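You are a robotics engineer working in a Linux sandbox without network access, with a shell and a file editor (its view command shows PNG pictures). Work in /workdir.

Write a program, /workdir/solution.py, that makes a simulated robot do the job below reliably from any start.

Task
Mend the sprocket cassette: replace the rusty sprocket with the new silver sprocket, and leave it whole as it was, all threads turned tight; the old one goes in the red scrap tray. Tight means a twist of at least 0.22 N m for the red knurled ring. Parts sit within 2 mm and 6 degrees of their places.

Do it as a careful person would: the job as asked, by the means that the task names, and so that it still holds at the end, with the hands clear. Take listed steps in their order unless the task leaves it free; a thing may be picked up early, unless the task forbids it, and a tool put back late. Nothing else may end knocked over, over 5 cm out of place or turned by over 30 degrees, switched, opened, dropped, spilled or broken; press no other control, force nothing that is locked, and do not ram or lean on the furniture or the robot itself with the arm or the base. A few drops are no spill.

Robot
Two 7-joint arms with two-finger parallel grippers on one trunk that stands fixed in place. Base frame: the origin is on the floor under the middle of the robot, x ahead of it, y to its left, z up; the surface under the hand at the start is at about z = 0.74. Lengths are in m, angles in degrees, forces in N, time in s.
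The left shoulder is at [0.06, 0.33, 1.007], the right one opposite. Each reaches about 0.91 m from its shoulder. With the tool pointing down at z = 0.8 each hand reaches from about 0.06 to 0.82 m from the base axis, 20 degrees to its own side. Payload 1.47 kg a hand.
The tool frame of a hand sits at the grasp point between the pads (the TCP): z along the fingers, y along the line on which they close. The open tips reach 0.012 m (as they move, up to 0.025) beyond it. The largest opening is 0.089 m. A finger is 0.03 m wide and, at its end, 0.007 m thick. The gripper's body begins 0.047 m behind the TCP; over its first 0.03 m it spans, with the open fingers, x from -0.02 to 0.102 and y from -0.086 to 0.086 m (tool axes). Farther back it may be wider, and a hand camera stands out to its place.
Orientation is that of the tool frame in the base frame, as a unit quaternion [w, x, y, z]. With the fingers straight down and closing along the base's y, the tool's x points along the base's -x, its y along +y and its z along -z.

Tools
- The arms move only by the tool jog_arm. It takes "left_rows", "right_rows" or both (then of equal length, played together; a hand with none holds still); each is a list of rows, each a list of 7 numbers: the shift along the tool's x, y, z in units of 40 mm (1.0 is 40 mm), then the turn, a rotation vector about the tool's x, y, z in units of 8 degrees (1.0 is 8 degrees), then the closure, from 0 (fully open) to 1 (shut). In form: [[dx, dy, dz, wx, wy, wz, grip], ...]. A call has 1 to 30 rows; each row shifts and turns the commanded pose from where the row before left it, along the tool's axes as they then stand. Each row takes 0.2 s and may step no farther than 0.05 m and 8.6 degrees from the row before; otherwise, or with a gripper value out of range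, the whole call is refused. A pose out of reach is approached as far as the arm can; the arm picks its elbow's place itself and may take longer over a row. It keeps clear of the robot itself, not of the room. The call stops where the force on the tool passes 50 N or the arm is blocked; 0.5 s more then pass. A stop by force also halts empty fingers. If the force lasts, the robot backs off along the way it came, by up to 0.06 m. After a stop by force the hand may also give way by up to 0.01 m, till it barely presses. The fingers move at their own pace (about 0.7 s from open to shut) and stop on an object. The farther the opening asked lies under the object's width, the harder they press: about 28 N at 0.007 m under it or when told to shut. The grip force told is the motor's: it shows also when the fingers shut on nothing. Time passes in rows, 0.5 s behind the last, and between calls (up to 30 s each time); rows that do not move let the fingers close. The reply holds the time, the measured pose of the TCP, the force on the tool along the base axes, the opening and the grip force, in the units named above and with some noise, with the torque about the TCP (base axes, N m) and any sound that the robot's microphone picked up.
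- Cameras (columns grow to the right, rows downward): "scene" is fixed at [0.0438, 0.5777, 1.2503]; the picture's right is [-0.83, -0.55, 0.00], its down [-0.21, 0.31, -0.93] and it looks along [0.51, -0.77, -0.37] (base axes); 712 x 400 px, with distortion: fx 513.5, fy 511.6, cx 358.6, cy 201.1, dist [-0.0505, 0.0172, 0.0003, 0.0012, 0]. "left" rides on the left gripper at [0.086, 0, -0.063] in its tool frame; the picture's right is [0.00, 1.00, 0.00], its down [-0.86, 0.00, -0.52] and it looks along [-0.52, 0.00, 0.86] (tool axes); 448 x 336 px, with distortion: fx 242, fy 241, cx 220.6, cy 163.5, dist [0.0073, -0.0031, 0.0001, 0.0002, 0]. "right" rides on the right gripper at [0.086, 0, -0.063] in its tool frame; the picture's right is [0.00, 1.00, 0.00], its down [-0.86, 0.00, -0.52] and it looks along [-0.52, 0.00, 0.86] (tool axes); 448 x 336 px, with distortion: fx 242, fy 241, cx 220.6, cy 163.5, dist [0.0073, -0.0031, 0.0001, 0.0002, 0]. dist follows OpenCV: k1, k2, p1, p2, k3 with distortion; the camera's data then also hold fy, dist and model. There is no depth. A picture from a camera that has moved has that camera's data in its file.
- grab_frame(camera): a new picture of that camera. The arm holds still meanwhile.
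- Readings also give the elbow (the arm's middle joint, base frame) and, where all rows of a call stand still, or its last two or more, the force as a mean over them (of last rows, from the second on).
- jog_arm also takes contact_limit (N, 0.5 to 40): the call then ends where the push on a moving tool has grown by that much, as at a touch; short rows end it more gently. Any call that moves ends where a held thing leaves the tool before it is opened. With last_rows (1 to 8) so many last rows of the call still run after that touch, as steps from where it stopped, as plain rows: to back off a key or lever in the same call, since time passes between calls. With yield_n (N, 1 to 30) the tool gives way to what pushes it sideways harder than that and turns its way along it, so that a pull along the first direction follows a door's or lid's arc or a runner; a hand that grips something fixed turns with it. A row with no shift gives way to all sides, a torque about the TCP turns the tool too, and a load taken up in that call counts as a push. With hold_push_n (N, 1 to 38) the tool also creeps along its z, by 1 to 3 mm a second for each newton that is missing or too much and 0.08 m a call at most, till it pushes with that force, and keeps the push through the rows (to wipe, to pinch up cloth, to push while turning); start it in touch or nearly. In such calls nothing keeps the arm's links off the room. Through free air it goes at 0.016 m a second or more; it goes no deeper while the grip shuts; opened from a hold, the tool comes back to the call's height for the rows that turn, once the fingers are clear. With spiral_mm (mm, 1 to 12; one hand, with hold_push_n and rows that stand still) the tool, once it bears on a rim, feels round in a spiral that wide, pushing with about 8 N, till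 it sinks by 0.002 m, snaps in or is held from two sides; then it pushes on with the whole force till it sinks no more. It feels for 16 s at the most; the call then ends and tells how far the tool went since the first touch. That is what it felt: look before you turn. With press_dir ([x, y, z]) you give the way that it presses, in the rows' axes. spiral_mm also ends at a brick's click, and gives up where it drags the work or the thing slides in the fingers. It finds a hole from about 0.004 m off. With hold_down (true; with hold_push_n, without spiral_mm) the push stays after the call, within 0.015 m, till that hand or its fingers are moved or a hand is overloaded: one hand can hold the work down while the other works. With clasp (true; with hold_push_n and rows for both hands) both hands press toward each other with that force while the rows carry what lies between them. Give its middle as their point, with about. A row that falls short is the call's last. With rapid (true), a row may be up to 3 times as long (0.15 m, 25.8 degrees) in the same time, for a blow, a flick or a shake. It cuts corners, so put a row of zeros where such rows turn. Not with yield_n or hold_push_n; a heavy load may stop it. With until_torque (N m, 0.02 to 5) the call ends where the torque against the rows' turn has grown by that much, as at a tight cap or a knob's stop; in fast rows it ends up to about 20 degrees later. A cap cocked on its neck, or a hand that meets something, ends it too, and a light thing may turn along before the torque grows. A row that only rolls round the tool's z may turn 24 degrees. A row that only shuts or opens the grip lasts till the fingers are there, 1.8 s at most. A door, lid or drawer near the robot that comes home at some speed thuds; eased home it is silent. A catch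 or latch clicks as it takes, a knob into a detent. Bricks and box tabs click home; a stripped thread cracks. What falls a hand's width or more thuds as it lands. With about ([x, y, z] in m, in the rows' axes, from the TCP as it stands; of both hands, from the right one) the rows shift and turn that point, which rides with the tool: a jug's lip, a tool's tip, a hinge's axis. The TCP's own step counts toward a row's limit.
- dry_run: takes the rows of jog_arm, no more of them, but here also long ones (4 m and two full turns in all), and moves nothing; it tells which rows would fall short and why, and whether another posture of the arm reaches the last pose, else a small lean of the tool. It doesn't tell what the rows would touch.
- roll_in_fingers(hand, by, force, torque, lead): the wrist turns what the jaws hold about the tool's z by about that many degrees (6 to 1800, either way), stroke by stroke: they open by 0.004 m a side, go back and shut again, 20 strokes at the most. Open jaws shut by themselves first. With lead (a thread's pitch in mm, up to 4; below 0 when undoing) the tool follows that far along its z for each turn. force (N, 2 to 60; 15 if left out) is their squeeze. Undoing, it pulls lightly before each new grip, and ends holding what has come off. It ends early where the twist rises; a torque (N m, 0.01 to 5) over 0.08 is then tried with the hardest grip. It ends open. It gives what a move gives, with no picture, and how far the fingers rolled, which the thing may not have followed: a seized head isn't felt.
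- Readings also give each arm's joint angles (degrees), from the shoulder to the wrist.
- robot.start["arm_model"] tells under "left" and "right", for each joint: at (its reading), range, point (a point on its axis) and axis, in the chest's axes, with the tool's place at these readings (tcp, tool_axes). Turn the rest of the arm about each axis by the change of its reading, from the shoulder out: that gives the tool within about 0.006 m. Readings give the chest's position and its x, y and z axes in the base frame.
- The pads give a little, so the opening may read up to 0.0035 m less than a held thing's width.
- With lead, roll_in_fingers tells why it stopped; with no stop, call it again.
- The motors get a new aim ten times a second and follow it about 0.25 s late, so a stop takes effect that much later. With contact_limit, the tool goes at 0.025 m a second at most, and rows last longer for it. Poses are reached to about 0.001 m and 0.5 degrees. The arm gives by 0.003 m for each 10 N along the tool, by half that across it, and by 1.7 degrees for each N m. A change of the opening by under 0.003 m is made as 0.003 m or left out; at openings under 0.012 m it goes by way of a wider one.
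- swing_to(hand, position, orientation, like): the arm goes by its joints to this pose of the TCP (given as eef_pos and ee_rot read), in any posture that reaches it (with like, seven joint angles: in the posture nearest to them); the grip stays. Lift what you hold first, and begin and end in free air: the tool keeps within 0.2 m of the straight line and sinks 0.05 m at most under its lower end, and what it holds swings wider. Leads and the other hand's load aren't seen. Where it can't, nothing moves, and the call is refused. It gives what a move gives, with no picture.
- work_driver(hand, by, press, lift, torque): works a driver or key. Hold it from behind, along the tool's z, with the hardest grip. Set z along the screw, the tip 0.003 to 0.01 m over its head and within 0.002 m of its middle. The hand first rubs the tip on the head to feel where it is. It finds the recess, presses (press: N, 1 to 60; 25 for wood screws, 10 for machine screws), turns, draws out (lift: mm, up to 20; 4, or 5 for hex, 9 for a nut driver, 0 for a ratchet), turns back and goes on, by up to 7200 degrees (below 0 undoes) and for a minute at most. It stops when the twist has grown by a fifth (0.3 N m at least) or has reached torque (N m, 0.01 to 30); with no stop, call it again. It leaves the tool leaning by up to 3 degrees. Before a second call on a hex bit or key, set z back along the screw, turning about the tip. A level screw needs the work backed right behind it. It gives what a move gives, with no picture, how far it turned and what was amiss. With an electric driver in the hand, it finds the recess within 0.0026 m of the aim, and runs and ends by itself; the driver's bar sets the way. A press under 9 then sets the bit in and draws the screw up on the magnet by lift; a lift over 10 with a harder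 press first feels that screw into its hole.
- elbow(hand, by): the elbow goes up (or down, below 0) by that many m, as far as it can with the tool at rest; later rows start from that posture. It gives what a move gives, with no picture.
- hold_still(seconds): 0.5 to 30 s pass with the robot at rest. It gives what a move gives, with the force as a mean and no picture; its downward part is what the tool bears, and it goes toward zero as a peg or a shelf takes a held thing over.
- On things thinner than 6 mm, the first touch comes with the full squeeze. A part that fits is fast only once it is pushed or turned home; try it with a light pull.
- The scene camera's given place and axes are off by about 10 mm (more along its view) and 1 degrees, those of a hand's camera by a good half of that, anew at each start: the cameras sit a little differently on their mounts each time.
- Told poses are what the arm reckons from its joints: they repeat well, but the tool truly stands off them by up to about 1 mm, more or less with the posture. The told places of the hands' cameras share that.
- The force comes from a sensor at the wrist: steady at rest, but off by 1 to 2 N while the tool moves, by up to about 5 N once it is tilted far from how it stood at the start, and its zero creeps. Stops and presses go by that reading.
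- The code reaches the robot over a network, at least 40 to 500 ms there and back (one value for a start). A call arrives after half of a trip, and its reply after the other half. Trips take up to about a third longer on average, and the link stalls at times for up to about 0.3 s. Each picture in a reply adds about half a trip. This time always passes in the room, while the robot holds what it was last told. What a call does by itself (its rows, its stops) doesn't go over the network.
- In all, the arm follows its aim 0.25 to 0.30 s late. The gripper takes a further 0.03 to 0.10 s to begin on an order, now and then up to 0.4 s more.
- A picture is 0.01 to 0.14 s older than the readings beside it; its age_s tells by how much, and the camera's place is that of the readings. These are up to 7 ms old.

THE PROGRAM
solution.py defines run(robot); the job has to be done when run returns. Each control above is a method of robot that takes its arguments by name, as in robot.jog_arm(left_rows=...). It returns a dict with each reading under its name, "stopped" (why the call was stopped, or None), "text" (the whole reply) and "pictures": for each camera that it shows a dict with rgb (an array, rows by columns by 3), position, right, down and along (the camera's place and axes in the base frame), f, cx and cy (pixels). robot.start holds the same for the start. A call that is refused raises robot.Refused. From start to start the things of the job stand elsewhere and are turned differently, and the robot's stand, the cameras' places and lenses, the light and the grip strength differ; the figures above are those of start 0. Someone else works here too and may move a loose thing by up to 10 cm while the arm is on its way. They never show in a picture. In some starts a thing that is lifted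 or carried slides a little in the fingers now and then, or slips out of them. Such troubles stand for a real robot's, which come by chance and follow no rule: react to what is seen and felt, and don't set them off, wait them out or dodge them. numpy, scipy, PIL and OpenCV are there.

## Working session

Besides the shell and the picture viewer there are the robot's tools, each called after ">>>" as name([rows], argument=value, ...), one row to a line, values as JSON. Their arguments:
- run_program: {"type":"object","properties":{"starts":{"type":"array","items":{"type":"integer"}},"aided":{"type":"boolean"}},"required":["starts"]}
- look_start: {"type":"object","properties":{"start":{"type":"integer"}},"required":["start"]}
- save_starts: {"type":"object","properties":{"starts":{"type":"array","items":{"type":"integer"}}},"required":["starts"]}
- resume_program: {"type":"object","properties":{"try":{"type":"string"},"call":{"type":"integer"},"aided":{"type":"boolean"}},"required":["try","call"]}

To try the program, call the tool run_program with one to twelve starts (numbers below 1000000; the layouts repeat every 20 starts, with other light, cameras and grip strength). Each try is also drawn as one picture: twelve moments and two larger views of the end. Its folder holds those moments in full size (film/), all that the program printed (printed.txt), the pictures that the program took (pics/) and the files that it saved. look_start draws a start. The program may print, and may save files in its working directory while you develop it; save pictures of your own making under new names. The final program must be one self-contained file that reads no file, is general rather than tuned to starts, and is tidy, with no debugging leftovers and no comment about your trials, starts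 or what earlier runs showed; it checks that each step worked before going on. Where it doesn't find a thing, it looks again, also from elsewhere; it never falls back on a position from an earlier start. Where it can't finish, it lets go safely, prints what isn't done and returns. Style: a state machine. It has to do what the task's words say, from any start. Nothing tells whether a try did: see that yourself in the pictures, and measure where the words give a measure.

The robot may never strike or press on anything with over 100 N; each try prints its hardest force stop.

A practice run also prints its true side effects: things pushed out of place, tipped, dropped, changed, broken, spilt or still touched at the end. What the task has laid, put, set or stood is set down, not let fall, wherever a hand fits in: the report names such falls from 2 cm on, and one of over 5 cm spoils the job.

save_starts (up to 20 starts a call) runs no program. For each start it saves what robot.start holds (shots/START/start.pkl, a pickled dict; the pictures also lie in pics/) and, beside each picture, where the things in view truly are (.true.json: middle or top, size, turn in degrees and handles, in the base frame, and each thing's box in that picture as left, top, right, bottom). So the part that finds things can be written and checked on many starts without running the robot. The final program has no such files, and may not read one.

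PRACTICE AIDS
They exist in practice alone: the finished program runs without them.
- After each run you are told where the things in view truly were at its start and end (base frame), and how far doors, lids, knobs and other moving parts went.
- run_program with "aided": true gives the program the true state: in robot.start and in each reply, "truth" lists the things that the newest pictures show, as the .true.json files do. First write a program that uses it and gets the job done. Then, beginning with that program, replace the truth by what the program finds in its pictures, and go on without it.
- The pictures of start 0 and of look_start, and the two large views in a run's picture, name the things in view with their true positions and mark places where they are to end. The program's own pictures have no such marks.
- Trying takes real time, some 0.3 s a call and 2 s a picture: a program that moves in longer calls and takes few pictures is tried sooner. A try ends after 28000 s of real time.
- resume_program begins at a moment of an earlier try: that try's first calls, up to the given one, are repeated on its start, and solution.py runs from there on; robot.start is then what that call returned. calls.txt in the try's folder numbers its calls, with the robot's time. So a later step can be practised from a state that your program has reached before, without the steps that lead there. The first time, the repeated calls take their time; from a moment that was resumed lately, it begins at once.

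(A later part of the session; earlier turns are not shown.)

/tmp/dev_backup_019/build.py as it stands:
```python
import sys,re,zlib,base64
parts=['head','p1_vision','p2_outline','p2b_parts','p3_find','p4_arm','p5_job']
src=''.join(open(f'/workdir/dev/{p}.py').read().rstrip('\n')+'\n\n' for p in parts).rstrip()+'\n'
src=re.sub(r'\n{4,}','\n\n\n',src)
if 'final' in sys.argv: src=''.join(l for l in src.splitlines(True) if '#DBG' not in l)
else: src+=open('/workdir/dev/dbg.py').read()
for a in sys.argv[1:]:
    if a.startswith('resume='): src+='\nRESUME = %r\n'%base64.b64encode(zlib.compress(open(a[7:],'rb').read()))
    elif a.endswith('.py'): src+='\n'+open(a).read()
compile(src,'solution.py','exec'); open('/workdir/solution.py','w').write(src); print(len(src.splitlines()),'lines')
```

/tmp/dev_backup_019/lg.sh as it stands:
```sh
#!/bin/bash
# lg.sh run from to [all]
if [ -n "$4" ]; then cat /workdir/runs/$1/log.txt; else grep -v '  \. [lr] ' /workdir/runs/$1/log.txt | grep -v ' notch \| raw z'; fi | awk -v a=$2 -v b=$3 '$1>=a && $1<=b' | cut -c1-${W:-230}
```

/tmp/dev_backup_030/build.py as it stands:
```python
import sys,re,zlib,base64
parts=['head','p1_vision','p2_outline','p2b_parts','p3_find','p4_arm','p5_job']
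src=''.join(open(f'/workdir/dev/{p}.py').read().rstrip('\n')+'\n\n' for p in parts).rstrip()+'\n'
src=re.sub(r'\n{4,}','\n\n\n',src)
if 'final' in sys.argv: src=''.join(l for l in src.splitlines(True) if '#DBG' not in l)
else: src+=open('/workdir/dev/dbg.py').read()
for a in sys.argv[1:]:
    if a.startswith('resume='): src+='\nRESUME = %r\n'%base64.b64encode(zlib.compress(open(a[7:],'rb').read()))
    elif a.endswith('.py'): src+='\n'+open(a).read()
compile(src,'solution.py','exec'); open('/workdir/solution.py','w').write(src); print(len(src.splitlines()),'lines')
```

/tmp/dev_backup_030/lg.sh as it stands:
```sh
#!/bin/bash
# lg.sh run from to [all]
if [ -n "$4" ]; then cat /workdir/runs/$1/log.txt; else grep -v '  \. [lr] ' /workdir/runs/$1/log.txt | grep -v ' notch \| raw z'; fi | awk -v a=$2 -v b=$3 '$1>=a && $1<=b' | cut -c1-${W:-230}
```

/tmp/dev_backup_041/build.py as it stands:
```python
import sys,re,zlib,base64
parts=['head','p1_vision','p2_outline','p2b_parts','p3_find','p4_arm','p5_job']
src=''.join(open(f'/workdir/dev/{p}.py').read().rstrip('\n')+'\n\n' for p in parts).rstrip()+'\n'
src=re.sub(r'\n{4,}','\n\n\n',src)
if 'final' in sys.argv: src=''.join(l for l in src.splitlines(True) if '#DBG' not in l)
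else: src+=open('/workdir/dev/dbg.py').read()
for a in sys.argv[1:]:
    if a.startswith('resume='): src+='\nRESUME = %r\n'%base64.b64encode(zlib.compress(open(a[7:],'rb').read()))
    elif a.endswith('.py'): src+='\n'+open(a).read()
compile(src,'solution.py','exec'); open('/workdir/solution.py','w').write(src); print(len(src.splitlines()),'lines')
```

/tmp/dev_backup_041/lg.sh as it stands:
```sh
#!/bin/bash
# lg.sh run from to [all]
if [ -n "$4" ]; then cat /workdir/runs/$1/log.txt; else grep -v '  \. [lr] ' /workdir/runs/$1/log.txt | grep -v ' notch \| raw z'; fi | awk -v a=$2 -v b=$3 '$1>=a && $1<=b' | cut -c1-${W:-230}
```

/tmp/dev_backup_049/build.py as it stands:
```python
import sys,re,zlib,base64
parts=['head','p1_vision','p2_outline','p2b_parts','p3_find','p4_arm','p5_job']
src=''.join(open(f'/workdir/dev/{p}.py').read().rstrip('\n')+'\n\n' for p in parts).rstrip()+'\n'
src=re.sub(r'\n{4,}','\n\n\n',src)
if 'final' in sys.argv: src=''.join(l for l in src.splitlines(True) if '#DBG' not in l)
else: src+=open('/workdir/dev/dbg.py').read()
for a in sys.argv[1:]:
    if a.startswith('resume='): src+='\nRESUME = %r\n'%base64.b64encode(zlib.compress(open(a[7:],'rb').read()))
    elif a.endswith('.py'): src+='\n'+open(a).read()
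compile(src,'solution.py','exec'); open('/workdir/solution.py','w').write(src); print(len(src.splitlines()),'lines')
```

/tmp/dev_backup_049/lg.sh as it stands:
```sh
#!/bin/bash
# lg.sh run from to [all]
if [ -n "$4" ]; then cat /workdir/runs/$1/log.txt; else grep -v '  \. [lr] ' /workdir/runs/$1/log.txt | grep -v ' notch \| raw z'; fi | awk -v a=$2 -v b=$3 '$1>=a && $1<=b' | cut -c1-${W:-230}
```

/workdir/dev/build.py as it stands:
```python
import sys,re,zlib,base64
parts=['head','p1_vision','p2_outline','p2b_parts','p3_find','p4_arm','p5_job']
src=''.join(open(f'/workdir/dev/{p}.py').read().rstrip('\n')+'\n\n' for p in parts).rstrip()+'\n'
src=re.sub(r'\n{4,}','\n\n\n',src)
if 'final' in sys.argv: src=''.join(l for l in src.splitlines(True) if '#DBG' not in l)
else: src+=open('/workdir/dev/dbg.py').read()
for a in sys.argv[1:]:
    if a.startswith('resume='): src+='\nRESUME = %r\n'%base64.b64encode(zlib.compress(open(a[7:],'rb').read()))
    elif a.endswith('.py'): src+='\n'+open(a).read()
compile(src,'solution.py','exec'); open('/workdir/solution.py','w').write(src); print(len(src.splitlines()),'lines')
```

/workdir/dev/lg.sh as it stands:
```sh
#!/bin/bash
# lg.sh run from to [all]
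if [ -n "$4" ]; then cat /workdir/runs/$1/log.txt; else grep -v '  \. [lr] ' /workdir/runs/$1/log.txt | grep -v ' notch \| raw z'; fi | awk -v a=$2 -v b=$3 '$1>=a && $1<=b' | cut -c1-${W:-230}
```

>>> run_program(starts=[20,21,22,23,25,26,28,29,31,33,36,38], aided=true)

```text
start 20: the program ran to its end; ended at 2068 s after 1298 calls; force stops 1, the hardest at 54 N; side effects: none; picture: runs/053_start20/film.png
truly, at the start (base frame, m): new silver sprocket middle [0.504, 0.053, 0.766], turned -73.0 degrees; gold sprocket middle [0.53, -0.07, 0.879], turned -90.0 degrees; black sprocket middle [0.53, -0.07, 0.884], turned -90.0 degrees; red knurled ring middle [0.53, -0.07, 0.888], turned -90.0 degrees; rusty sprocket middle [0.53, -0.07, 0.874], turned -90.0 degrees; scrap tray top [0.445, -0.216, 0.744], turned -64.0 degrees; sprocket board middle [0.518, 0.137, 0.754], turned -73.0 degrees; red peg cap middle [0.505, 0.318, 0.763], turned -90.0 degrees; brass striker ring middle [0.551, 0.318, 0.763], turned -90.0 degrees; red peg cap middle [0.505, 0.37, 0.763], turned -90.0 degrees; red scrap tray middle [0.445, -0.216, 0.752], turned -64.0 degrees; brass striker ring middle [0.551, 0.37, 0.763], turned -90.0 degrees
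truly, at the end (base frame, m): new silver sprocket middle [0.53, -0.07, 0.874], turned -90.0 degrees; gold sprocket middle [0.382, 0.086, 0.742], turned -59.0 degrees; black sprocket middle [0.356, -0.091, 0.742], turned 120.0 degrees; red knurled ring middle [0.393, -0.012, 0.746], turned -176.0 degrees; rusty sprocket middle [0.447, -0.224, 0.746], turned -32.0 degrees; scrap tray top [0.446, -0.222, 0.744], turned -66.0 degrees; red peg cap middle [0.505, 0.37, 0.763], turned -90.0 degrees; red peg cap middle [0.505, 0.318, 0.763], turned -90.0 degrees; brass striker ring middle [0.551, 0.37, 0.763], turned -90.0 degrees; red scrap tray middle [0.446, -0.222, 0.752], turned -66.0 degrees
189s the black sprocket slipped (test)
247s the black sprocket slipped (test)
403s the fingers did not get hold of the gold sprocket
538s the rusty sprocket slipped (test)
627s the rusty sprocket slipped out of the fingers
728s the silver sprocket slipped (test)
828s the silver sprocket slipped (test)
927s the silver sprocket slipped (test)
1032s the silver sprocket slipped (test)
1130s the silver sprocket slipped (test)
1260s the silver sprocket slipped out of the fingers
1368s the silver sprocket slipped (test)
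1418s the silver sprocket slipped (test)
1513s the fingers did not get hold of the silver sprocket
1614s the silver sprocket slipped out of the fingers
1740s the fingers did not get hold of the silver sprocket
1746s the silver sprocket is not where it was
1819s the silver sprocket slipped out of the fingers
1999s the gold sprocket slipped out of the fingers
2048s it found no way there; nothing moved
2048s it found no way there; nothing moved
2048s it found no way there; nothing moved
2048s it found no way there; nothing moved
2048s it found no way there; nothing moved
2048s it found no way there; nothing moved
2048s it found no way there; nothing moved
2048s it found no way there; nothing moved
2048s it found no way there; nothing moved
2048s it found no way there; nothing moved
2048s it found no way there; nothing moved
2048s it found no way there; nothing moved
2068s Not done: the gold sprocket is not on the hub; the black sprocket is not on the hub; the red ring is not on the hub; the ring is not tightened.

start 21: the program ran to its end; ended at 379 s after 258 calls; force stops 0; side effects: none; picture: runs/053_start21/film.png
truly, at the start (base frame, m): new silver sprocket middle [0.611, 0.237, 0.766], turned -91.0 degrees; gold sprocket middle [0.68, 0.08, 0.879], turned -90.0 degrees; black sprocket middle [0.68, 0.08, 0.884], turned -90.0 degrees; red knurled ring middle [0.68, 0.08, 0.888], turned -90.0 degrees; rusty sprocket middle [0.68, 0.08, 0.874], turned -90.0 degrees; scrap tray top [0.572, -0.088, 0.744], turned -89.0 degrees; red scrap tray middle [0.572, -0.088, 0.752], turned -89.0 degrees
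truly, at the end (base frame, m): new silver sprocket middle [0.611, 0.237, 0.766], turned -91.0 degrees; gold sprocket middle [0.68, 0.08, 0.879], turned -90.0 degrees; black sprocket middle [0.625, 0.089, 0.749], turned -147.0 degrees; red knurled ring middle [0.536, 0.124, 0.746], turned -161.0 degrees; rusty sprocket middle [0.68, 0.08, 0.874], turned -90.0 degrees; scrap tray top [0.572, -0.088, 0.744], turned -89.0 degrees
156s the red ring slipped (test)
273s the black sprocket slipped (test)
344s the hand has no room to get at the black sprocket
344s the black sprocket is not where it was
370s the hand has no room to get at the black sprocket
370s the hand has no room to get at the black sprocket
370s the hand has no room to get at the black sprocket
370s the hand has no room to get at the black sprocket
370s the hand has no room to get at the black sprocket
370s the hand has no room to get at the black sprocket
370s the hand has no room to get at the black sprocket
370s the hand has no room to get at the black sprocket
370s the hand has no room to get at the black sprocket
370s the hand has no room to get at the black sprocket
379s Not done: the rusty sprocket is not in the scrap tray; the silver sprocket is not on the hub; the black sprocket is not on the hub; the red ring is not on the hub; the ring is not tightened.

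start 22: the program ran to its end; ended at 1805 s after 1141 calls; force stops 0; side effects: none; picture: runs/053_start22/film.png
truly, at the start (base frame, m): new silver sprocket middle [0.543, 0.233, 0.766], turned -99.0 degrees; gold sprocket middle [0.58, 0.08, 0.879], turned -90.0 degrees; black sprocket middle [0.58, 0.08, 0.884], turned -90.0 degrees; red knurled ring middle [0.58, 0.08, 0.888], turned -90.0 degrees; rusty sprocket middle [0.58, 0.08, 0.874], turned -90.0 degrees; scrap tray top [0.56, -0.144, 0.744], turned -99.0 degrees
truly, at the end (base frame, m): new silver sprocket middle [0.58, 0.08, 0.874], turned -90.0 degrees; gold sprocket middle [0.58, 0.08, 0.879], turned -90.0 degrees; black sprocket middle [0.58, 0.08, 0.884], turned -90.0 degrees; red knurled ring middle [0.58, 0.08, 0.888], turned -80.0 degrees; rusty sprocket middle [0.56, -0.144, 0.746], turned 91.0 degrees; scrap tray top [0.56, -0.144, 0.744], turned -99.0 degrees; red peg cap middle [0.555, 0.468, 0.763], turned -90.0 degrees
152s the red ring slipped (test)
278s the red ring slipped (test)
362s the red ring slipped (test)
443s the red ring slipped (test)
524s the red ring slipped (test)
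670s the rusty sprocket slipped (test)
855s the silver sprocket slipped (test)
940s the fingers did not get hold of the silver sprocket
967s the fingers did not get hold of the silver sprocket
1026s the silver sprocket slipped (test)
1184s the fingers did not get hold of the silver sprocket
1240s the fingers did not get hold of the silver sprocket
1338s the silver sprocket slipped (test)
1379s the silver sprocket slipped (test)
1523s the gold sprocket has slid in the fingers
1770s the ring is not tight yet
1805s The cassette is mended and the rusty sprocket lies in the scrap tray.

start 23: the program ran to its end; ended at 1285 s after 817 calls; force stops 0; side effects: none; picture: runs/053_start23/film.png
truly, at the start (base frame, m): new silver sprocket middle [0.365, 0.118, 0.766], turned -98.0 degrees; gold sprocket middle [0.48, -0.02, 0.879], turned -90.0 degrees; black sprocket middle [0.48, -0.02, 0.884], turned -90.0 degrees; red knurled ring middle [0.48, -0.02, 0.888], turned -90.0 degrees; rusty sprocket middle [0.48, -0.02, 0.874], turned -90.0 degrees; scrap tray top [0.437, -0.208, 0.744], turned -79.0 degrees; red scrap tray middle [0.437, -0.208, 0.752], turned -79.0 degrees; sprocket board middle [0.413, 0.188, 0.754], turned -98.0 degrees
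truly, at the end (base frame, m): new silver sprocket middle [0.317, 0.034, 0.746], turned -4.0 degrees; gold sprocket middle [0.306, -0.152, 0.742], turned -106.0 degrees; black sprocket middle [0.302, 0.015, 0.742], turned -94.0 degrees; red knurled ring middle [0.327, -0.064, 0.746], turned 157.0 degrees; rusty sprocket middle [0.435, -0.209, 0.746], turned 52.0 degrees; scrap tray top [0.437, -0.208, 0.744], turned -78.0 degrees; red peg cap middle [0.455, 0.42, 0.763], turned -90.0 degrees; red peg cap middle [0.455, 0.368, 0.763], turned -90.0 degrees; brass striker ring middle [0.501, 0.42, 0.763], turned -90.0 degrees; brass striker ring middle [0.501, 0.368, 0.763], turned -90.0 degrees; dome board middle [0.517, 0.394, 0.752], turned -90.0 degrees; sprocket board middle [0.413, 0.188, 0.754], turned -98.0 degrees; bell dome middle [0.565, 0.394, 0.765], turned -90.0 degrees; red scrap tray middle [0.437, -0.208, 0.752], turned -78.0 degrees
150s the red ring slipped (test)
263s the gold sprocket slipped out of the fingers
349s the rusty sprocket slipped out of the fingers
404s the rusty sprocket slipped (test)
539s the silver sprocket has slid in the fingers
543s the silver sprocket slipped (test)
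635s the fingers did not get hold of the silver sprocket
841s the silver sprocket is not in sight
1066s the silver sprocket is not in sight
1272s the silver sprocket is not in sight
1284s Not done: the silver sprocket is not on the hub; the gold sprocket is not on the hub; the black sprocket is not on the hub; the red ring is not on the hub; the ring is not tightened.

start 25: the program ran to its end; ended at 2687 s after 1577 calls; force stops 0; side effects: none; picture: runs/053_start25/film.png
truly, at the start (base frame, m): new silver sprocket middle [0.499, 0.057, 0.766], turned -92.0 degrees; gold sprocket middle [0.53, -0.07, 0.879], turned -90.0 degrees; black sprocket middle [0.53, -0.07, 0.884], turned -90.0 degrees; red knurled ring middle [0.53, -0.07, 0.888], turned -90.0 degrees; rusty sprocket middle [0.53, -0.07, 0.874], turned -90.0 degrees; scrap tray top [0.485, -0.286, 0.744], turned -122.0 degrees; sprocket board middle [0.54, 0.131, 0.754], turned -92.0 degrees; red peg cap middle [0.505, 0.318, 0.763], turned -90.0 degrees; brass striker ring middle [0.551, 0.318, 0.763], turned -90.0 degrees
truly, at the end (base frame, m): new silver sprocket middle [0.53, -0.07, 0.874], turned -90.0 degrees; gold sprocket middle [0.53, -0.07, 0.879], turned -90.0 degrees; black sprocket middle [0.53, -0.07, 0.884], turned 150.0 degrees; red knurled ring middle [0.53, -0.07, 0.888], turned 45.0 degrees; rusty sprocket middle [0.485, -0.286, 0.746], turned -75.0 degrees; scrap tray top [0.485, -0.286, 0.744], turned -122.0 degrees; red scrap tray middle [0.485, -0.286, 0.752], turned -122.0 degrees
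189s the black sprocket slipped (test)
288s the fingers did not get hold of the black sprocket
352s the fingers did not get hold of the black sprocket
406s the fingers do not get round the black sprocket
467s the fingers did not get hold of the black sprocket
530s the fingers did not get hold of the black sprocket
590s the fingers do not get round the black sprocket
649s the fingers do not get round the black sprocket
707s the fingers do not get round the black sprocket
765s the fingers do not get round the black sprocket
871s the gold sprocket slipped (test)
919s the gold sprocket slipped out of the fingers
1191s the black sprocket slipped (test)
1243s the black sprocket slipped (test)
1332s the black sprocket slipped (test)
1429s the fingers did not get hold of the black sprocket
1488s the fingers do not get round the black sprocket
1546s the fingers do not get round the black sprocket
1635s the black sprocket is not where it was
1715s the fingers did not get hold of the black sprocket
1788s the black sprocket slipped (test)
1873s the black sprocket slipped (test)
1994s the black sprocket is not where it was seen
2000s the black sprocket is not where it was
2135s the red ring has slid in the fingers
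2137s the red ring slipped (test)
2208s the red ring slipped (test)
2248s the red ring slipped (test)
2318s the fingers did not get hold of the red ring
2651s the ring is not tight yet
2687s The cassette is mended and the rusty sprocket lies in the scrap tray.

start 26: the program ran to its end; ended at 573 s after 422 calls; force stops 0; side effects: none; picture: runs/053_start26/film.png
truly, at the start (base frame, m): new silver sprocket middle [0.472, 0.051, 0.766], turned -60.0 degrees; gold sprocket middle [0.53, -0.07, 0.879], turned -90.0 degrees; black sprocket middle [0.53, -0.07, 0.884], turned -90.0 degrees; red knurled ring middle [0.53, -0.07, 0.888], turned -90.0 degrees; rusty sprocket middle [0.53, -0.07, 0.874], turned -90.0 degrees; scrap tray top [0.537, -0.231, 0.744], turned -100.0 degrees; sprocket board middle [0.466, 0.136, 0.754], turned -60.0 degrees; red peg cap middle [0.505, 0.318, 0.763], turned -90.0 degrees; brass striker ring middle [0.551, 0.318, 0.763], turned -90.0 degrees
truly, at the end (base frame, m): new silver sprocket middle [0.472, 0.051, 0.766], turned -60.0 degrees; gold sprocket middle [0.49, -0.118, 0.751], turned 8.0 degrees; black sprocket middle [0.385, -0.028, 0.742], turned -95.0 degrees; red knurled ring middle [0.382, -0.133, 0.746], turned 175.0 degrees; rusty sprocket middle [0.47, -0.096, 0.751], turned -14.0 degrees; scrap tray top [0.537, -0.231, 0.744], turned -100.0 degrees; red peg cap middle [0.505, 0.37, 0.763], turned -90.0 degrees; red peg cap middle [0.505, 0.318, 0.763], turned -90.0 degrees; brass striker ring middle [0.551, 0.37, 0.763], turned -90.0 degrees; brass striker ring middle [0.551, 0.318, 0.763], turned -90.0 degrees
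137s the red ring slipped (test)
248s the black sprocket slipped (test)
321s the gold sprocket slipped (test)
371s the gold sprocket slipped (test)
438s the gold sprocket is not where it was seen
485s the gold sprocket is not where it was seen
515s the hand has no room to get at the gold sprocket
534s the gold sprocket is not where it was seen
564s the hand has no room to get at the gold sprocket
564s the hand has no room to get at the gold sprocket
566s the hand has no room to get at the gold sprocket
566s the hand has no room to get at the gold sprocket
566s the hand has no room to get at the gold sprocket
566s the hand has no room to get at the gold sprocket
566s the hand has no room to get at the gold sprocket
566s the hand has no room to get at the gold sprocket
573s Not done: the rusty sprocket is not in the scrap tray; the silver sprocket is not on the hub; the gold sprocket is not on the hub; the black sprocket is not on the hub; the red ring is not on the hub; the ring is not tightened.

start 28: the program ran to its end; ended at 1332 s after 870 calls; force stops 0; side effects: none; picture: runs/053_start28/film.png
truly, at the start (base frame, m): new silver sprocket middle [0.55, 0.197, 0.766], turned -65.0 degrees; gold sprocket middle [0.63, 0.08, 0.879], turned -90.0 degrees; black sprocket middle [0.63, 0.08, 0.884], turned -90.0 degrees; red knurled ring middle [0.63, 0.08, 0.888], turned -90.0 degrees; rusty sprocket middle [0.63, 0.08, 0.874], turned -90.0 degrees; scrap tray top [0.513, -0.037, 0.744], turned -58.0 degrees
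truly, at the end (base frame, m): 
179s the black sprocket slipped (test)
285s the rusty sprocket slipped (test)
390s the rusty sprocket slipped (test)
443s the rusty sprocket slipped (test)
578s the gold sprocket slipped (test)
709s the black sprocket slipped (test)
779s the fingers do not get round the black sprocket
828s the fingers do not get round the black sprocket
878s the fingers do not get round the black sprocket
926s the fingers do not get round the black sprocket
983s the fingers do not get round the black sprocket
1031s the fingers do not get round the black sprocket
1071s the fingers do not get round the black sprocket
1128s the fingers do not get round the black sprocket
1168s the fingers do not get round the black sprocket
1225s the fingers do not get round the black sprocket
1273s the fingers do not get round the black sprocket
1313s the fingers do not get round the black sprocket
1332s Not done: the black sprocket is not on the hub; the red ring is not on the hub; the ring is not tightened.

start 29: the program ran to its end; ended at 253 s after 154 calls; force stops 0; side effects: none; picture: runs/053_start29/film.png
truly, at the start (base frame, m): new silver sprocket middle [0.571, 0.212, 0.766], turned -90.0 degrees; gold sprocket middle [0.58, 0.08, 0.879], turned -90.0 degrees; black sprocket middle [0.58, 0.08, 0.884], turned -90.0 degrees; red knurled ring middle [0.58, 0.08, 0.888], turned -90.0 degrees; rusty sprocket middle [0.58, 0.08, 0.874], turned -90.0 degrees; scrap tray top [0.553, -0.106, 0.744], turned -76.0 degrees; red scrap tray middle [0.553, -0.106, 0.752], turned -76.0 degrees
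truly, at the end (base frame, m): new silver sprocket middle [0.571, 0.212, 0.766], turned -90.0 degrees; gold sprocket middle [0.58, 0.08, 0.879], turned -90.0 degrees; black sprocket middle [0.58, 0.08, 0.884], turned -90.0 degrees; red knurled ring middle [0.521, 0.074, 0.748], turned -20.0 degrees; rusty sprocket middle [0.58, 0.08, 0.874], turned -90.0 degrees; scrap tray top [0.553, -0.106, 0.744], turned -76.0 degrees
169s the red ring slipped (test)
239s the hand has no room to get at the red ring
239s the hand has no room to get at the red ring
239s the hand has no room to get at the red ring
239s the hand has no room to get at the red ring
239s the hand has no room to get at the red ring
239s the hand has no room to get at the red ring
239s the hand has no room to get at the red ring
239s the hand has no room to get at the red ring
239s the hand has no room to get at the red ring
239s the hand has no room to get at the red ring
239s the hand has no room to get at the red ring
239s the hand has no room to get at the red ring
253s Not done: the rusty sprocket is not in the scrap tray; the silver sprocket is not on the hub; the red ring is not on the hub; the ring is not tightened.

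start 31: the program ran to its end; ended at 1465 s after 814 calls; force stops 0; side effects: cassette large is still touched; picture: runs/053_start31/film.png
truly, at the start (base frame, m): new silver sprocket middle [0.518, 0.093, 0.766], turned -127.0 degrees; gold sprocket middle [0.68, -0.02, 0.879], turned -90.0 degrees; black sprocket middle [0.68, -0.02, 0.884], turned -90.0 degrees; red knurled ring middle [0.68, -0.02, 0.888], turned -90.0 degrees; rusty sprocket middle [0.68, -0.02, 0.874], turned -90.0 degrees; scrap tray top [0.563, -0.119, 0.744], turned -85.0 degrees; red scrap tray middle [0.563, -0.119, 0.752], turned -85.0 degrees
truly, at the end (base frame, m): new silver sprocket middle [0.053, -0.083, 0.166], turned 38.0 degrees; gold sprocket middle [0.528, -0.292, 0.742], turned -89.0 degrees; black sprocket middle [0.62, -0.28, 0.742], turned -112.0 degrees; red knurled ring middle [0.484, -0.001, 0.746], turned 77.0 degrees; rusty sprocket middle [0.565, -0.122, 0.746], turned 33.0 degrees; scrap tray top [0.564, -0.12, 0.744], turned -84.0 degrees
167s the red ring slipped (test)
257s the fingers do not get round the red ring
332s the red ring slipped (test)
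418s the black sprocket slipped (test)
518s the black sprocket slipped (test)
641s the rusty sprocket slipped (test)
809s the silver sprocket slipped (test)
913s the fingers did not get hold of the silver sprocket
965s the fingers do not get round the silver sprocket
1037s the silver sprocket slipped (test)
1169s the silver sprocket is not in sight
1310s the silver sprocket is not in sight
1452s the silver sprocket is not in sight
1465s Not done: the silver sprocket is not on the hub; the gold sprocket is not on the hub; the black sprocket is not on the hub; the red ring is not on the hub; the ring is not tightened.

start 33: the program ran to its end; ended at 345 s after 227 calls; force stops 0; side effects: none; picture: runs/053_start33/film.png
truly, at the start (base frame, m): new silver sprocket middle [0.419, 0.074, 0.766], turned -113.0 degrees; gold sprocket middle [0.58, -0.02, 0.879], turned -90.0 degrees; black sprocket middle [0.58, -0.02, 0.884], turned -90.0 degrees; red knurled ring middle [0.58, -0.02, 0.888], turned -90.0 degrees; rusty sprocket middle [0.58, -0.02, 0.874], turned -90.0 degrees; scrap tray top [0.562, -0.241, 0.744], turned -119.0 degrees; sprocket board middle [0.484, 0.128, 0.754], turned -113.0 degrees
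truly, at the end (base frame, m): 
161s the red ring slipped (test)
261s the red ring slipped (test)
331s the hand has no room to get at the red ring
331s the hand has no room to get at the red ring
333s the hand has no room to get at the red ring
333s the hand has no room to get at the red ring
333s the hand has no room to get at the red ring
333s the hand has no room to get at the red ring
333s the hand has no room to get at the red ring
333s the hand has no room to get at the red ring
333s the hand has no room to get at the red ring
333s the hand has no room to get at the red ring
333s the hand has no room to get at the red ring
333s the hand has no room to get at the red ring
344s Not done: the rusty sprocket is not in the scrap tray; the silver sprocket is not on the hub; the red ring is not on the hub; the ring is not tightened.

start 36: the program ran to its end; ended at 1647 s after 993 calls; force stops 0; side effects: none; picture: runs/053_start36/film.png
truly, at the start (base frame, m): new silver sprocket middle [0.63, 0.215, 0.766], turned -78.0 degrees; gold sprocket middle [0.68, 0.08, 0.879], turned -90.0 degrees; black sprocket middle [0.68, 0.08, 0.884], turned -90.0 degrees; red knurled ring middle [0.68, 0.08, 0.888], turned -90.0 degrees; rusty sprocket middle [0.68, 0.08, 0.874], turned -90.0 degrees; scrap tray top [0.692, -0.122, 0.744], turned -95.0 degrees
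truly, at the end (base frame, m): 
155s the red ring slipped (test)
272s the black sprocket slipped (test)
312s the fingers do not get round the black sprocket
367s the fingers do not get round the black sprocket
421s the fingers do not get round the black sprocket
475s the fingers do not get round the black sprocket
530s the fingers do not get round the black sprocket
584s the fingers do not get round the black sprocket
638s the fingers do not get round the black sprocket
735s the gold sprocket slipped (test)
829s the gold sprocket slipped (test)
949s the rusty sprocket slipped (test)
1180s the silver sprocket slipped (test)
1330s the silver sprocket is not in sight
1484s the silver sprocket is not in sight
1637s the silver sprocket is not in sight
1647s Not done: the silver sprocket is not on the hub; the gold sprocket is not on the hub; the black sprocket is not on the hub; the red ring is not on the hub; the ring is not tightened.

start 38: the program ran to its end; ended at 706 s after 464 calls; force stops 0; side effects: none; picture: runs/053_start38/film.png
truly, at the start (base frame, m): new silver sprocket middle [0.569, 0.181, 0.766], turned -71.0 degrees; gold sprocket middle [0.63, 0.08, 0.879], turned -90.0 degrees; black sprocket middle [0.63, 0.08, 0.884], turned -90.0 degrees; red knurled ring middle [0.63, 0.08, 0.888], turned -90.0 degrees; rusty sprocket middle [0.63, 0.08, 0.874], turned -90.0 degrees; scrap tray top [0.666, -0.111, 0.744], turned -73.0 degrees
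truly, at the end (base frame, m): new silver sprocket middle [0.569, 0.181, 0.766], turned -71.0 degrees; gold sprocket middle [0.63, 0.08, 0.879], turned -90.0 degrees; black sprocket middle [0.63, 0.08, 0.884], turned -89.0 degrees; red knurled ring middle [1.126, -0.866, 0.76], turned -88.0 degrees; rusty sprocket middle [0.63, 0.08, 0.874], turned -90.0 degrees; scrap tray top [0.669, -0.112, 0.744], turned -73.0 degrees
154s the red ring slipped (test)
286s the red ring is not in sight
403s the red ring is not in sight
547s the red ring is not where it was seen
697s the red ring is not in sight
706s Not done: the rusty sprocket is not in the scrap tray; the silver sprocket is not on the hub; the red ring is not on the hub; the ring is not tightened.
```

```bash
cd /workdir; python3 dev/build.py final; python3 dev/drops.py 053 150
```

```text
1760 lines
== 053_start20 2068.3  hub [530.74 -70.66] to
   188.7  black [0.53, -0.07, 0.884] t0 r 
   247.4  black [0.332, -0.082, 0.742] t180 rFrx2<fingers did not get hold of>Wr 
   537.9  rusty ? r<rusty slipped out of fingers>rx2 
   727.9  silver ? r 
   828.2  silver [0.408, 0.075, 0.746] t173 W 
   926.7  silver [0.421, 0.07, 0.745] t175 r 
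  1031.8  silver [0.411, 0.076, 0.746] t174 W 
  1129.5  silver [0.433, 0.017, 0.742] t180 WrF<silver slipped out of fingers>r 
  1367.6  silver [0.341, 0.159, 0.742] t0 r 
  1418.3  silver [0.454, -0.091, 0.742] t180 r<fingers did not get hold of>rx2F<silver slipped out of fingers>Wr<fingers did not get hold of><silver is not where it was>r<silver slipped out of fi FAIL
== 053_start21  378.8  hub [679.77 79.92] top
   156.2  red [0.522, 0.12, 0.746] t0 rx2 
   272.9  black [0.625, 0.089, 0.749] t166 <hand has no room to get><black is not where it was><hand has no room to get>x10<Not done: rusty is not in> FAIL
== 053_start22 1804.9  hub [580.38 81.27] top
   151.6  red [0.421, -0.111, 0.746] t180 rFr 
   278.3  red [0.341, -0.035, 0.746] t0 r 
   361.9  red ? rF 
   442.8  red [0.404, 0.007, 0.746] t0 r 
   524.3  red [0.402, 0.01, 0.746] t0 rx4 
   670.2  rusty [0.54, -0.102, 0.746] t0 Wr 
   855.3  silver [0.488, 0.174, 0.743] t2 r<fingers did not get hold of>W<fingers did not get hold of>W 
  1025.5  silver [0.477, 0.008, 0.749] t20 W<fingers did not get hold of>W<fingers did not get hold of>rx2 
  1337.7  silver [0.428, -0.08, 0.742] t0 r 
  1378.8  silver [0.478, -0.029, 0.742] t0 rx2<gold has slid in fingers>rx3<ring is not tight yet><The cassette is mended and rusty> 
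== 053_start23 1284.4  hub [479.65 -20.21] to
   150.0  red [0.384, -0.075, 0.746] t180 rx3<gold slipped out of fingers>rx2<rusty slipped out of fingers>r 
   403.7  rusty [0.362, -0.344, 0.762] t49 rx2<silver has slid in fingers> 
   543.4  silver [0.311, 0.047, 0.746] t11 W<fingers did not get hold of><silver is not in sight>x3<Not done: silver is not on> FAIL
== 053_start25 2687.2  hub [530.13 -70.45] to
   189.4  black [0.464, -0.007, 0.742] t0 r<fingers did not get hold of>r<fingers did not get hold of>r<fingers do not get round black>r<fingers did not get hold of>r<fingers did not get hold  
   870.6  gold [0.431, 0.052, 0.742] t180 rF<gold slipped out of fingers>rFrx5 
  1191.4  black [0.384, 0.001, 0.742] t0 r 
  1243.3  black [0.427, -0.021, 0.742] t0 r 
  1332.1  black [0.454, -0.01, 0.742] t0 r<fingers did not get hold of>r<fingers do not get round black>r<fingers do not get round black>W<black is not where it was>r<fingers did not get hold 
  1788.0  black ? rF 
  1873.1  black [0.404, 0.065, 0.742] t180 rFr<black is not where it was>x2rx2<red ring has slid in fingers> 
  2137.1  red [0.432, -0.124, 0.746] t0 r 
  2207.9  red [0.433, -0.126, 0.746] t0 r 
  2247.9  red [0.468, -0.131, 0.746] t180 r<fingers did not get hold of>rx2Frx2<ring is not tight yet><The cassette is mended and rusty> 
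== 053_start26  572.7  hub [530.21 -70.73] to
   136.9  red [0.448, -0.112, 0.746] t0 rx2 
   248.1  black [0.376, -0.029, 0.742] t0 rx2 
   321.0  gold [0.53, -0.07, 0.879] t0 r 
   370.9  gold [0.486, -0.119, 0.751] t161 <gold is not where it was>x2<hand has no room to get><gold is not where it was><hand has no room to get>x8<Not done: rusty is not in> FAIL
== 053_start28 1331.7  hub [629.79 80.13] top
   178.6  black [0.45, 0.183, 0.742] t0 rx3 
   284.6  rusty [0.691, -0.226, 0.742] t180 r 
   389.8  rusty [0.688, -0.227, 0.742] t180 r 
   443.1  rusty [0.512, -0.039, 0.916] t180 rx3 
   577.5  gold ? rx2 
   709.3  black ? W<fingers do not get round black>W<fingers do not get round black>W<fingers do not get round black>W<fingers do not get round black>W<fingers do not g FAIL
== 053_start29  253.0  hub [580.17 80.58] top
   168.8  red [0.521, 0.074, 0.748] t10 <hand has no room to get>x12<Not done: rusty is not in> FAIL
== 053_start31 1465.3  hub [680.63 -20.08] to
   167.3  red [0.624, 0.011, 0.752] t163 r<fingers do not get round red>r 
   331.5  red [0.463, 0.021, 0.746] t0 rx2 
   418.4  black [0.656, -0.156, 0.742] t0 W 
   517.8  black [0.618, -0.259, 0.742] t0 rx3 
   641.1  rusty [0.534, -0.083, 0.746] t0 Wr 
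   808.6  silver [0.511, 0.034, 0.748] t17 W<fingers did not get hold of>W<fingers do not get round silver>W 
  1036.7  silver [0.053, -0.083, 0.166] t63 <silver is not in sight>x3<Not done: silver is not on> FAIL
== 053_start33  344.5  hub [579.61 -19.87] to
   161.0  red [0.49, -0.015, 0.749] t12 r 
   260.7  red ? <hand has no room to get>x12<Not done: rusty is not in> FAIL
== 053_start36 1647.0  hub [679.87 79.67] top
   154.8  red [0.625, 0.007, 0.751] t164 rx2 
   272.2  black ? W<fingers do not get round black>W<fingers do not get round black>W<fingers do not get round black>W<fingers do not get round black>W<fingers do not g 
   734.7  gold ? r 
   829.2  gold ? rx2 
   948.7  rusty ? rx2 
  1180.3  silver ? <silver is not in sight>x3<Not done: silver is not on> FAIL
== 053_start38  706.0  hub [630.36 81.00] top
   154.3  red [0.703, -0.632, 0.76] t90 <red ring is not in sight>x2<red ring is not where it><red ring is not in sight><Not done: rusty is not in> FAIL
52 of 62
```

```bash
cd /workdir; f(){ W=215 dev/lg.sh $1 $2 $3 all | grep -v 'notch\|raw z\|PIC [0-9]* $\|afar\|leaning\|patch' | grep -A${4:-0} 'seen \|take \|PRINT\|PIC' | grep -v '^--' | head -${5:-14}; }; f 053_start28 709 880 0 12; echo; f 053_start36 272 425 0 10; echo;  W=200 dev/lg.sh 053_start22 925 968 all | grep -v 'notch\|raw z\|PIC [0-9]* $\|afar\|leaning\|patch' | sed 's/ J \[[^]]*\]//' | tail -22
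```

```text
 709.3 PRINT the black sprocket slipped (test)
 766.3    seen black sprocket [535.33 150.96 751.92] 4.69 19.52 0.9298 yaw 302.51 304.69 lean [18.74 -5.43] room 0.0131 [0.0176 0.002 0.004 -0.0173]
 779.1    take [0.0176 0.002 0.004 -0.0173] deep -2.40
 779.1 PRINT the fingers do not get round the black sprocket
 815.1    seen black sprocket [535.31 151.00 751.25] 4.64 19.44 0.924 yaw 302.36 304.64 lean [18.76 -5.08] room 0.0125 [0.0176 0.002 0.004 -0.0173]
 828.2    take [0.0176 0.002 0.004 -0.0173] deep -2.56
 828.2 PRINT the fingers do not get round the black sprocket
 864.9    seen black sprocket [535.18 150.94 751.51] 4.72 19.27 0.9225 yaw 302.10 304.72 lean [18.55 -5.25] room 0.0132 [0.0176 0.002 0.004 -0.0173]
 877.6    take [0.0176 0.002 0.004 -0.0173] deep -2.65
 877.6 PRINT the fingers do not get round the black sprocket

 272.2 PRINT the black sprocket slipped (test)
 297.8    seen black sprocket [621.52 119.39 750.17] 19.71 15.24 0.8873 yaw 302.36 299.71 lean [-0.3539 -15.23] room 0.0012 [0.0176 0.002 0.004 -0.0173]
 311.6    take [0.0176 0.002 0.004 -0.0173] deep -1.87
 311.6 PRINT the fingers do not get round the black sprocket
 344.8    seen black sprocket [621.15 119.60 750.28] 19.56 16.12 0.887 yaw 14.36 299.56 lean [-0.2502 -16.12] room 0.0024 [0.0176 0.002 0.004 -0.0173]
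 366.6    take [0.0176 0.002 0.004 -0.0173] deep -2.56
 366.6 PRINT the fingers do not get round the black sprocket
 399.2    seen black sprocket [621.24 119.57 750.55] 19.70 16.40 0.8848 yaw 14.36 299.70 lean [-0.6409 -16.38] room 0.0032 [0.0176 0.002 0.004 -0.0173]
 420.8    take [0.0176 0.002 0.004 -0.0173] deep -2.32
 420.8 PRINT the fingers do not get round the black sprocket

 940.0       . l #622 1 [490.60 173.60 768.30] 278.28 off [-0.1 0. -0.1] F [0. -0.1 0.] T [0.03 0. 0.] gap 72.40 0.1  
 940.0 PRINT the fingers did not get hold of the silver sprocket
 942.1       . l #623 6 [490.70 173.70 780.70] 278.28 off [0. 0. 0.3] F [-0.6 -0.2 0.1] T [0.04 -0.09 0.] gap 72.40 0.  
 943.8       . l #624 5 [490.70 174.40 857.80] 278.28 off [0.3 0.1 -0.6] F [-0.1 -0.1 0.1] T [0.02 -0.03 -0.01] gap 72.40 0.1  
 943.8 STATE fetch silver sprocket #624
 944.9       . l #625 1 [490.70 174.50 857.80] 278.28 off [0.3 0.2 -0.6] F [-0.1 0. -0.2] T [0.01 -0.03 -0.01] gap 88.80 0.  
 946.4       . l #626 4 [490.00 174.10 941.10] 278.28 off [-0.4 -0.2 -0.2] F [-0.3 0. 0.2] T [0.02 -0.04 -0.01] gap 88.80 0.  
 948.1       . l #627 5 [488.10 175.40 940.80] 303.13 off [-0.3 0.1 -0.5] F [0.1 -0.1 0.2] T [0.03 0.01 -0.01] gap 88.80 0.  
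 950.1       . l #628 6 [488.40 174.90 816.30] 303.03 off [-0. -0.4 -0.8] F [-0.2 0.1 0.4] T [-0.01 -0.03 0.] gap 88.80 0.1  
 950.1       PIC 629 new silver sprocket [0.498, 0.173, 0.742] y-39.0 t0; black sprocket [0.451, 0.144, 0.742] y-112.0 t0; sprocket board [0.594, 0.304, 0.754] y-99.0 t0
 950.1    seen silver sprocket [498.10 174.23 746.10] -38.87 0. 0.9851 yaw 303.03 281.13 lean [0. 0.] room 0.0318 [0.0217 0.002 0.004 -0.0193]
 952.1       . l #630 5 [488.40 175.60 941.50] 303.03 off [-0. 0.3 0.2] F [-0.1 -0.1 0.2] T [0.03 -0.02 0.] gap 88.80 0.  
 953.6       . l #631 4 [479.20 170.10 941.00] 281.20 off [0.1 -0.4 -0.3] F [-0.3 -0.2 0.1] T [0.04 -0.05 0.] gap 88.80 0.  
 955.1       . l #632 4 [479.50 170.70 858.60] 281.20 off [0.4 0.2 -0.5] F [0. -0.2 0.2] T [0.04 0. -0.01] gap 88.80 0.2  
 956.3       . l #633 2 [479.60 170.60 859.00] 281.20 off [0.5 0.1 -0.1] F [-0.1 -0.2 -0.1] T [0.04 -0.01 0.] gap 88.80 0.2  
 957.6       . l #634 1 [479.60 170.60 858.90] 281.20 off [0.5 0.1 -0.2] F [-0.2 -0.2 0.2] T [0.03 -0.03 0.] gap 34.00 0.1  
 961.7       . l #635 17 [479.40 170.40 780.30] 281.20 off [0.3 -0.1 -0.8] F [0.1 -0.3 0.2] T [0.06 0.01 0.] gap 34.00 0.  
 964.1       . l #636 9 [480.10 170.30 769.90] 281.20 off [1.00 -0.2 4.80] F [-0.5 -0.3 1.30] T [0.05 -0.03 -0.01] gap 34.00 0.1 STOP 
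 964.1    take [0.0217 0.002 0.004 -0.0193] deep -0.8273
 965.4       . l #637 1 [480.00 170.40 769.90] 281.20 off [-0.1 0.1 0.] F [-0.2 -0.4 0.5] T [0.06 -0.03 -0.01] gap 0. 22.60  
 966.7       . l #638 1 [480.00 170.30 770.00] 281.20 off [-0.1 0. 0.1] F [-0.1 -0.1 0.3] T [0.02 -0.03 -0.01] gap 34.00 0.1  
 966.7 PRINT the fingers did not get hold of the silver sprocket
```

```bash
cd /workdir; f(){ W=235 dev/lg.sh $1 $2 $3 all | grep -v 'notch\|raw z\|PIC [0-9]* $\|afar\|leaning\|patch' | grep -A${4:-0} 'take ' -B0 -e 'seen ' -e 'touch ' 2>/dev/null; }; g(){ awk -v a=$2 -v b=$3 '$1>=a && $1<=b' runs/$1/log.txt | awk '/  seen /{print substr($0,1,200)} /touch /{t=$NF} / take \[/{k=$0; n=1; next} n==1{match($0,/F \[[^]]*\]/); f=substr($0,RSTART,RLENGTH); match($0,/gap [^ ]* [^ ]*/); print "      touch",t,substr(k,10),f,substr($0,RSTART,RLENGTH); n=0} /PRINT/{print substr($0,1,80)}'; }; g 053_start25 189 830 | head -32; echo; g 053_start20 380 430; g 053_start20 1418 1750; declare -f g > /tmp/g.sh
```

```text
 189.4 PRINT the black sprocket slipped (test)
 266.2    seen black sprocket [464.68 -6.66 747.78] 33.14 0. 0.8663 yaw -0.3438 -66.86 lean [-18.39 -7.86] room 0.0113 [0.0518 0.004 0. 0.]
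      touch 0.2265  take [0.0518 0.004 0. 0.] deep -0.2539 F [1.60 1.60 5.00] gap 40.80 1.90
 288.4 PRINT the fingers did not get hold of the black sprocket
 330.0    seen black sprocket [464.96 -6.43 747.61] 33.05 0. 0.8308 yaw -0.4584 -66.95 lean [-18.40 -7.83] room 0.0113 [0.0518 0.004 0. 0.]
      touch -0.0443  take [0.0518 0.004 0. 0.] deep 0.0047 F [-2.20 1.00 7.50] gap 40.40 1.00
 351.7 PRINT the fingers did not get hold of the black sprocket
 392.6    seen black sprocket [465.30 -5.91 747.60] -88.10 0. 0.8316 yaw -0.3438 -8.10 lean [-2.82 -19.80] room 0.0096 [0.0518 0.004 0. 0.]
      touch 3.90  take [0.0518 0.004 0. 0.] deep -1.60  
 406.2 PRINT the fingers do not get round the black sprocket
 446.0    seen black sprocket [464.94 -5.89 747.39] 151.90 0. 0.8556 yaw -0.3438 -68.10 lean [-18.56 -7.46] room 0.0116 [0.0518 0.004 0. 0.]
      touch 0.5634  take [0.0518 0.004 0. 0.] deep 0.2877 F [-1.40 0.9 6.90] gap 39.60 0.1
 467.3 PRINT the fingers did not get hold of the black sprocket
 508.8    seen black sprocket [464.80 -5.79 747.71] -88.36 0. 0.8488 yaw -0.3438 11.64 lean [5.04 -24.49] room 0.0095 [0.0518 0.004 0. 0.]
      touch 1.91  take [0.0518 0.004 0. 0.] deep 0.4866 F [-1.30 1.10 4.00] gap 40.40 1.40
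 530.3 PRINT the fingers did not get hold of the black sprocket
 570.8    seen black sprocket [465.16 -9.82 747.84] 29.20 0. 0.8797 yaw -0.9167 -90.80 lean [-25.00 0.3508] room 0.0104 [0.0518 0.004 0. 0.]
      touch 3.22  take [0.0518 0.004 0. 0.] deep -1.85  
 589.9 PRINT the fingers do not get round the black sprocket
 631.6    seen black sprocket [465.15 -9.96 747.60] 29.37 0. 0.8803 yaw -0.4584 -30.63 lean [-10.19 -17.21] room 0.0096 [0.0518 0.004 0. 0.]
      touch -1.14  take [0.0518 0.004 0. 0.] deep -6.50  
 649.4 PRINT the fingers do not get round the black sprocket
 689.3    seen black sprocket [465.27 -9.75 747.85] 149.34 0. 0.9157 yaw -0.6875 9.34 lean [4.06 -24.67] room 0.0092 [0.0518 0.004 0. 0.]
      touch -1.67  take [0.0518 0.0039 0. 0.] deep -2.51  
 707.0 PRINT the fingers do not get round the black sprocket
 747.5    seen black sprocket [465.25 -9.00 747.65] 148.70 0. 0.9108 yaw -0.573 8.70 lean [3.78 -24.71] room 0.0098 [0.0518 0.004 0. 0.]
      touch -1.50  take [0.0518 0.0038 0. 0.] deep -2.79  
 765.2 PRINT the fingers do not get round the black sprocket
 805.9    seen black sprocket [464.51 -9.45 748.03] 27.79 0. 0.9094 yaw -0.8021 -52.21 lean [-15.80 -12.26] room 0.0104 [0.0518 0.004 0. 0.]
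      touch -1.57  take [0.0518 0.004 0. 0.] deep 0.0048 F [-0.6 -0.1 0.4] gap 51.20 27.80

      touch -0.6281  take [0.056 0.004 0. 0.] deep 0.0279 F [-0.7 -0.5 3.30] gap 44.20 0.9
 403.3 PRINT the fingers did not get hold of the gold sprocket
1418.3 PRINT the silver sprocket slipped (test)
1495.8    seen silver sprocket [454.96 -91.77 742.14] 0.7889 0. 0.995 yaw -5.84 0.789 lean [0.3443 -25.00] room 0.0081 [0.06 0.004 0. 0.]
      touch 0.3604  take [0.0392 0.0002 0. 0.] deep 0.9563 F [-3.80 -1.00 9.40] gap 27.20 1.10
1512.6 PRINT the fingers did not get hold of the silver sprocket
1546.3    seen silver sprocket [460.99 -90.31 742.03] -75.40 0. 0.9836 yaw -293.99 -15.40 lean [-6.64 -24.10] room 0.0006 [0.06 0.004 0. 0.]
      touch 0.2892  take [0.0392 0.0002 0. 0.] deep 0.2866 F [-0.3 0. 1.20] gap 39.70 27.30
1596.1    seen silver sprocket [499.00 -370.65 742.27] -102.32 0. 1.00 yaw -42.82 -42.32 lean [0. 0.] room 0.1647 [0.06 0.004 0. 0.]
      touch 0.2443  take [0.0392 0.0002 0. 0.] deep 0.0828 F [-0.1 -0.5 0.8] gap 39.70 28.00
1614.2 PRINT the silver sprocket slipped out of the fingers
1689.8    seen silver sprocket [484.54 -241.71 749.26] -8.31 0. 0.6979 yaw -313.23 -308.31 lean [0. 0.] room 0.0673 [0.0217 0.002 0.004 0.0193]
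      touch 0.2443  take [0.0217 0.002 0.004 0.0193] deep -1.37 F [-0.2 0. 1.40] gap 22.10 27.90
1727.7    seen silver sprocket [516.57 -385.84 742.33] 113.49 0. 1.00 yaw -332.34 -326.50 lean [0. 0.] room 0.1816 [0.06 0.004 0. 0.]
      touch -1.82  take [0.0392 -0.0009 0. 0.] deep 0.0109 F [-0.5 -0.6 0.6] gap 27.20 0.1
1739.9 PRINT the fingers did not get hold of the silver sprocket
1746.5 PRINT the silver sprocket is not where it was
```

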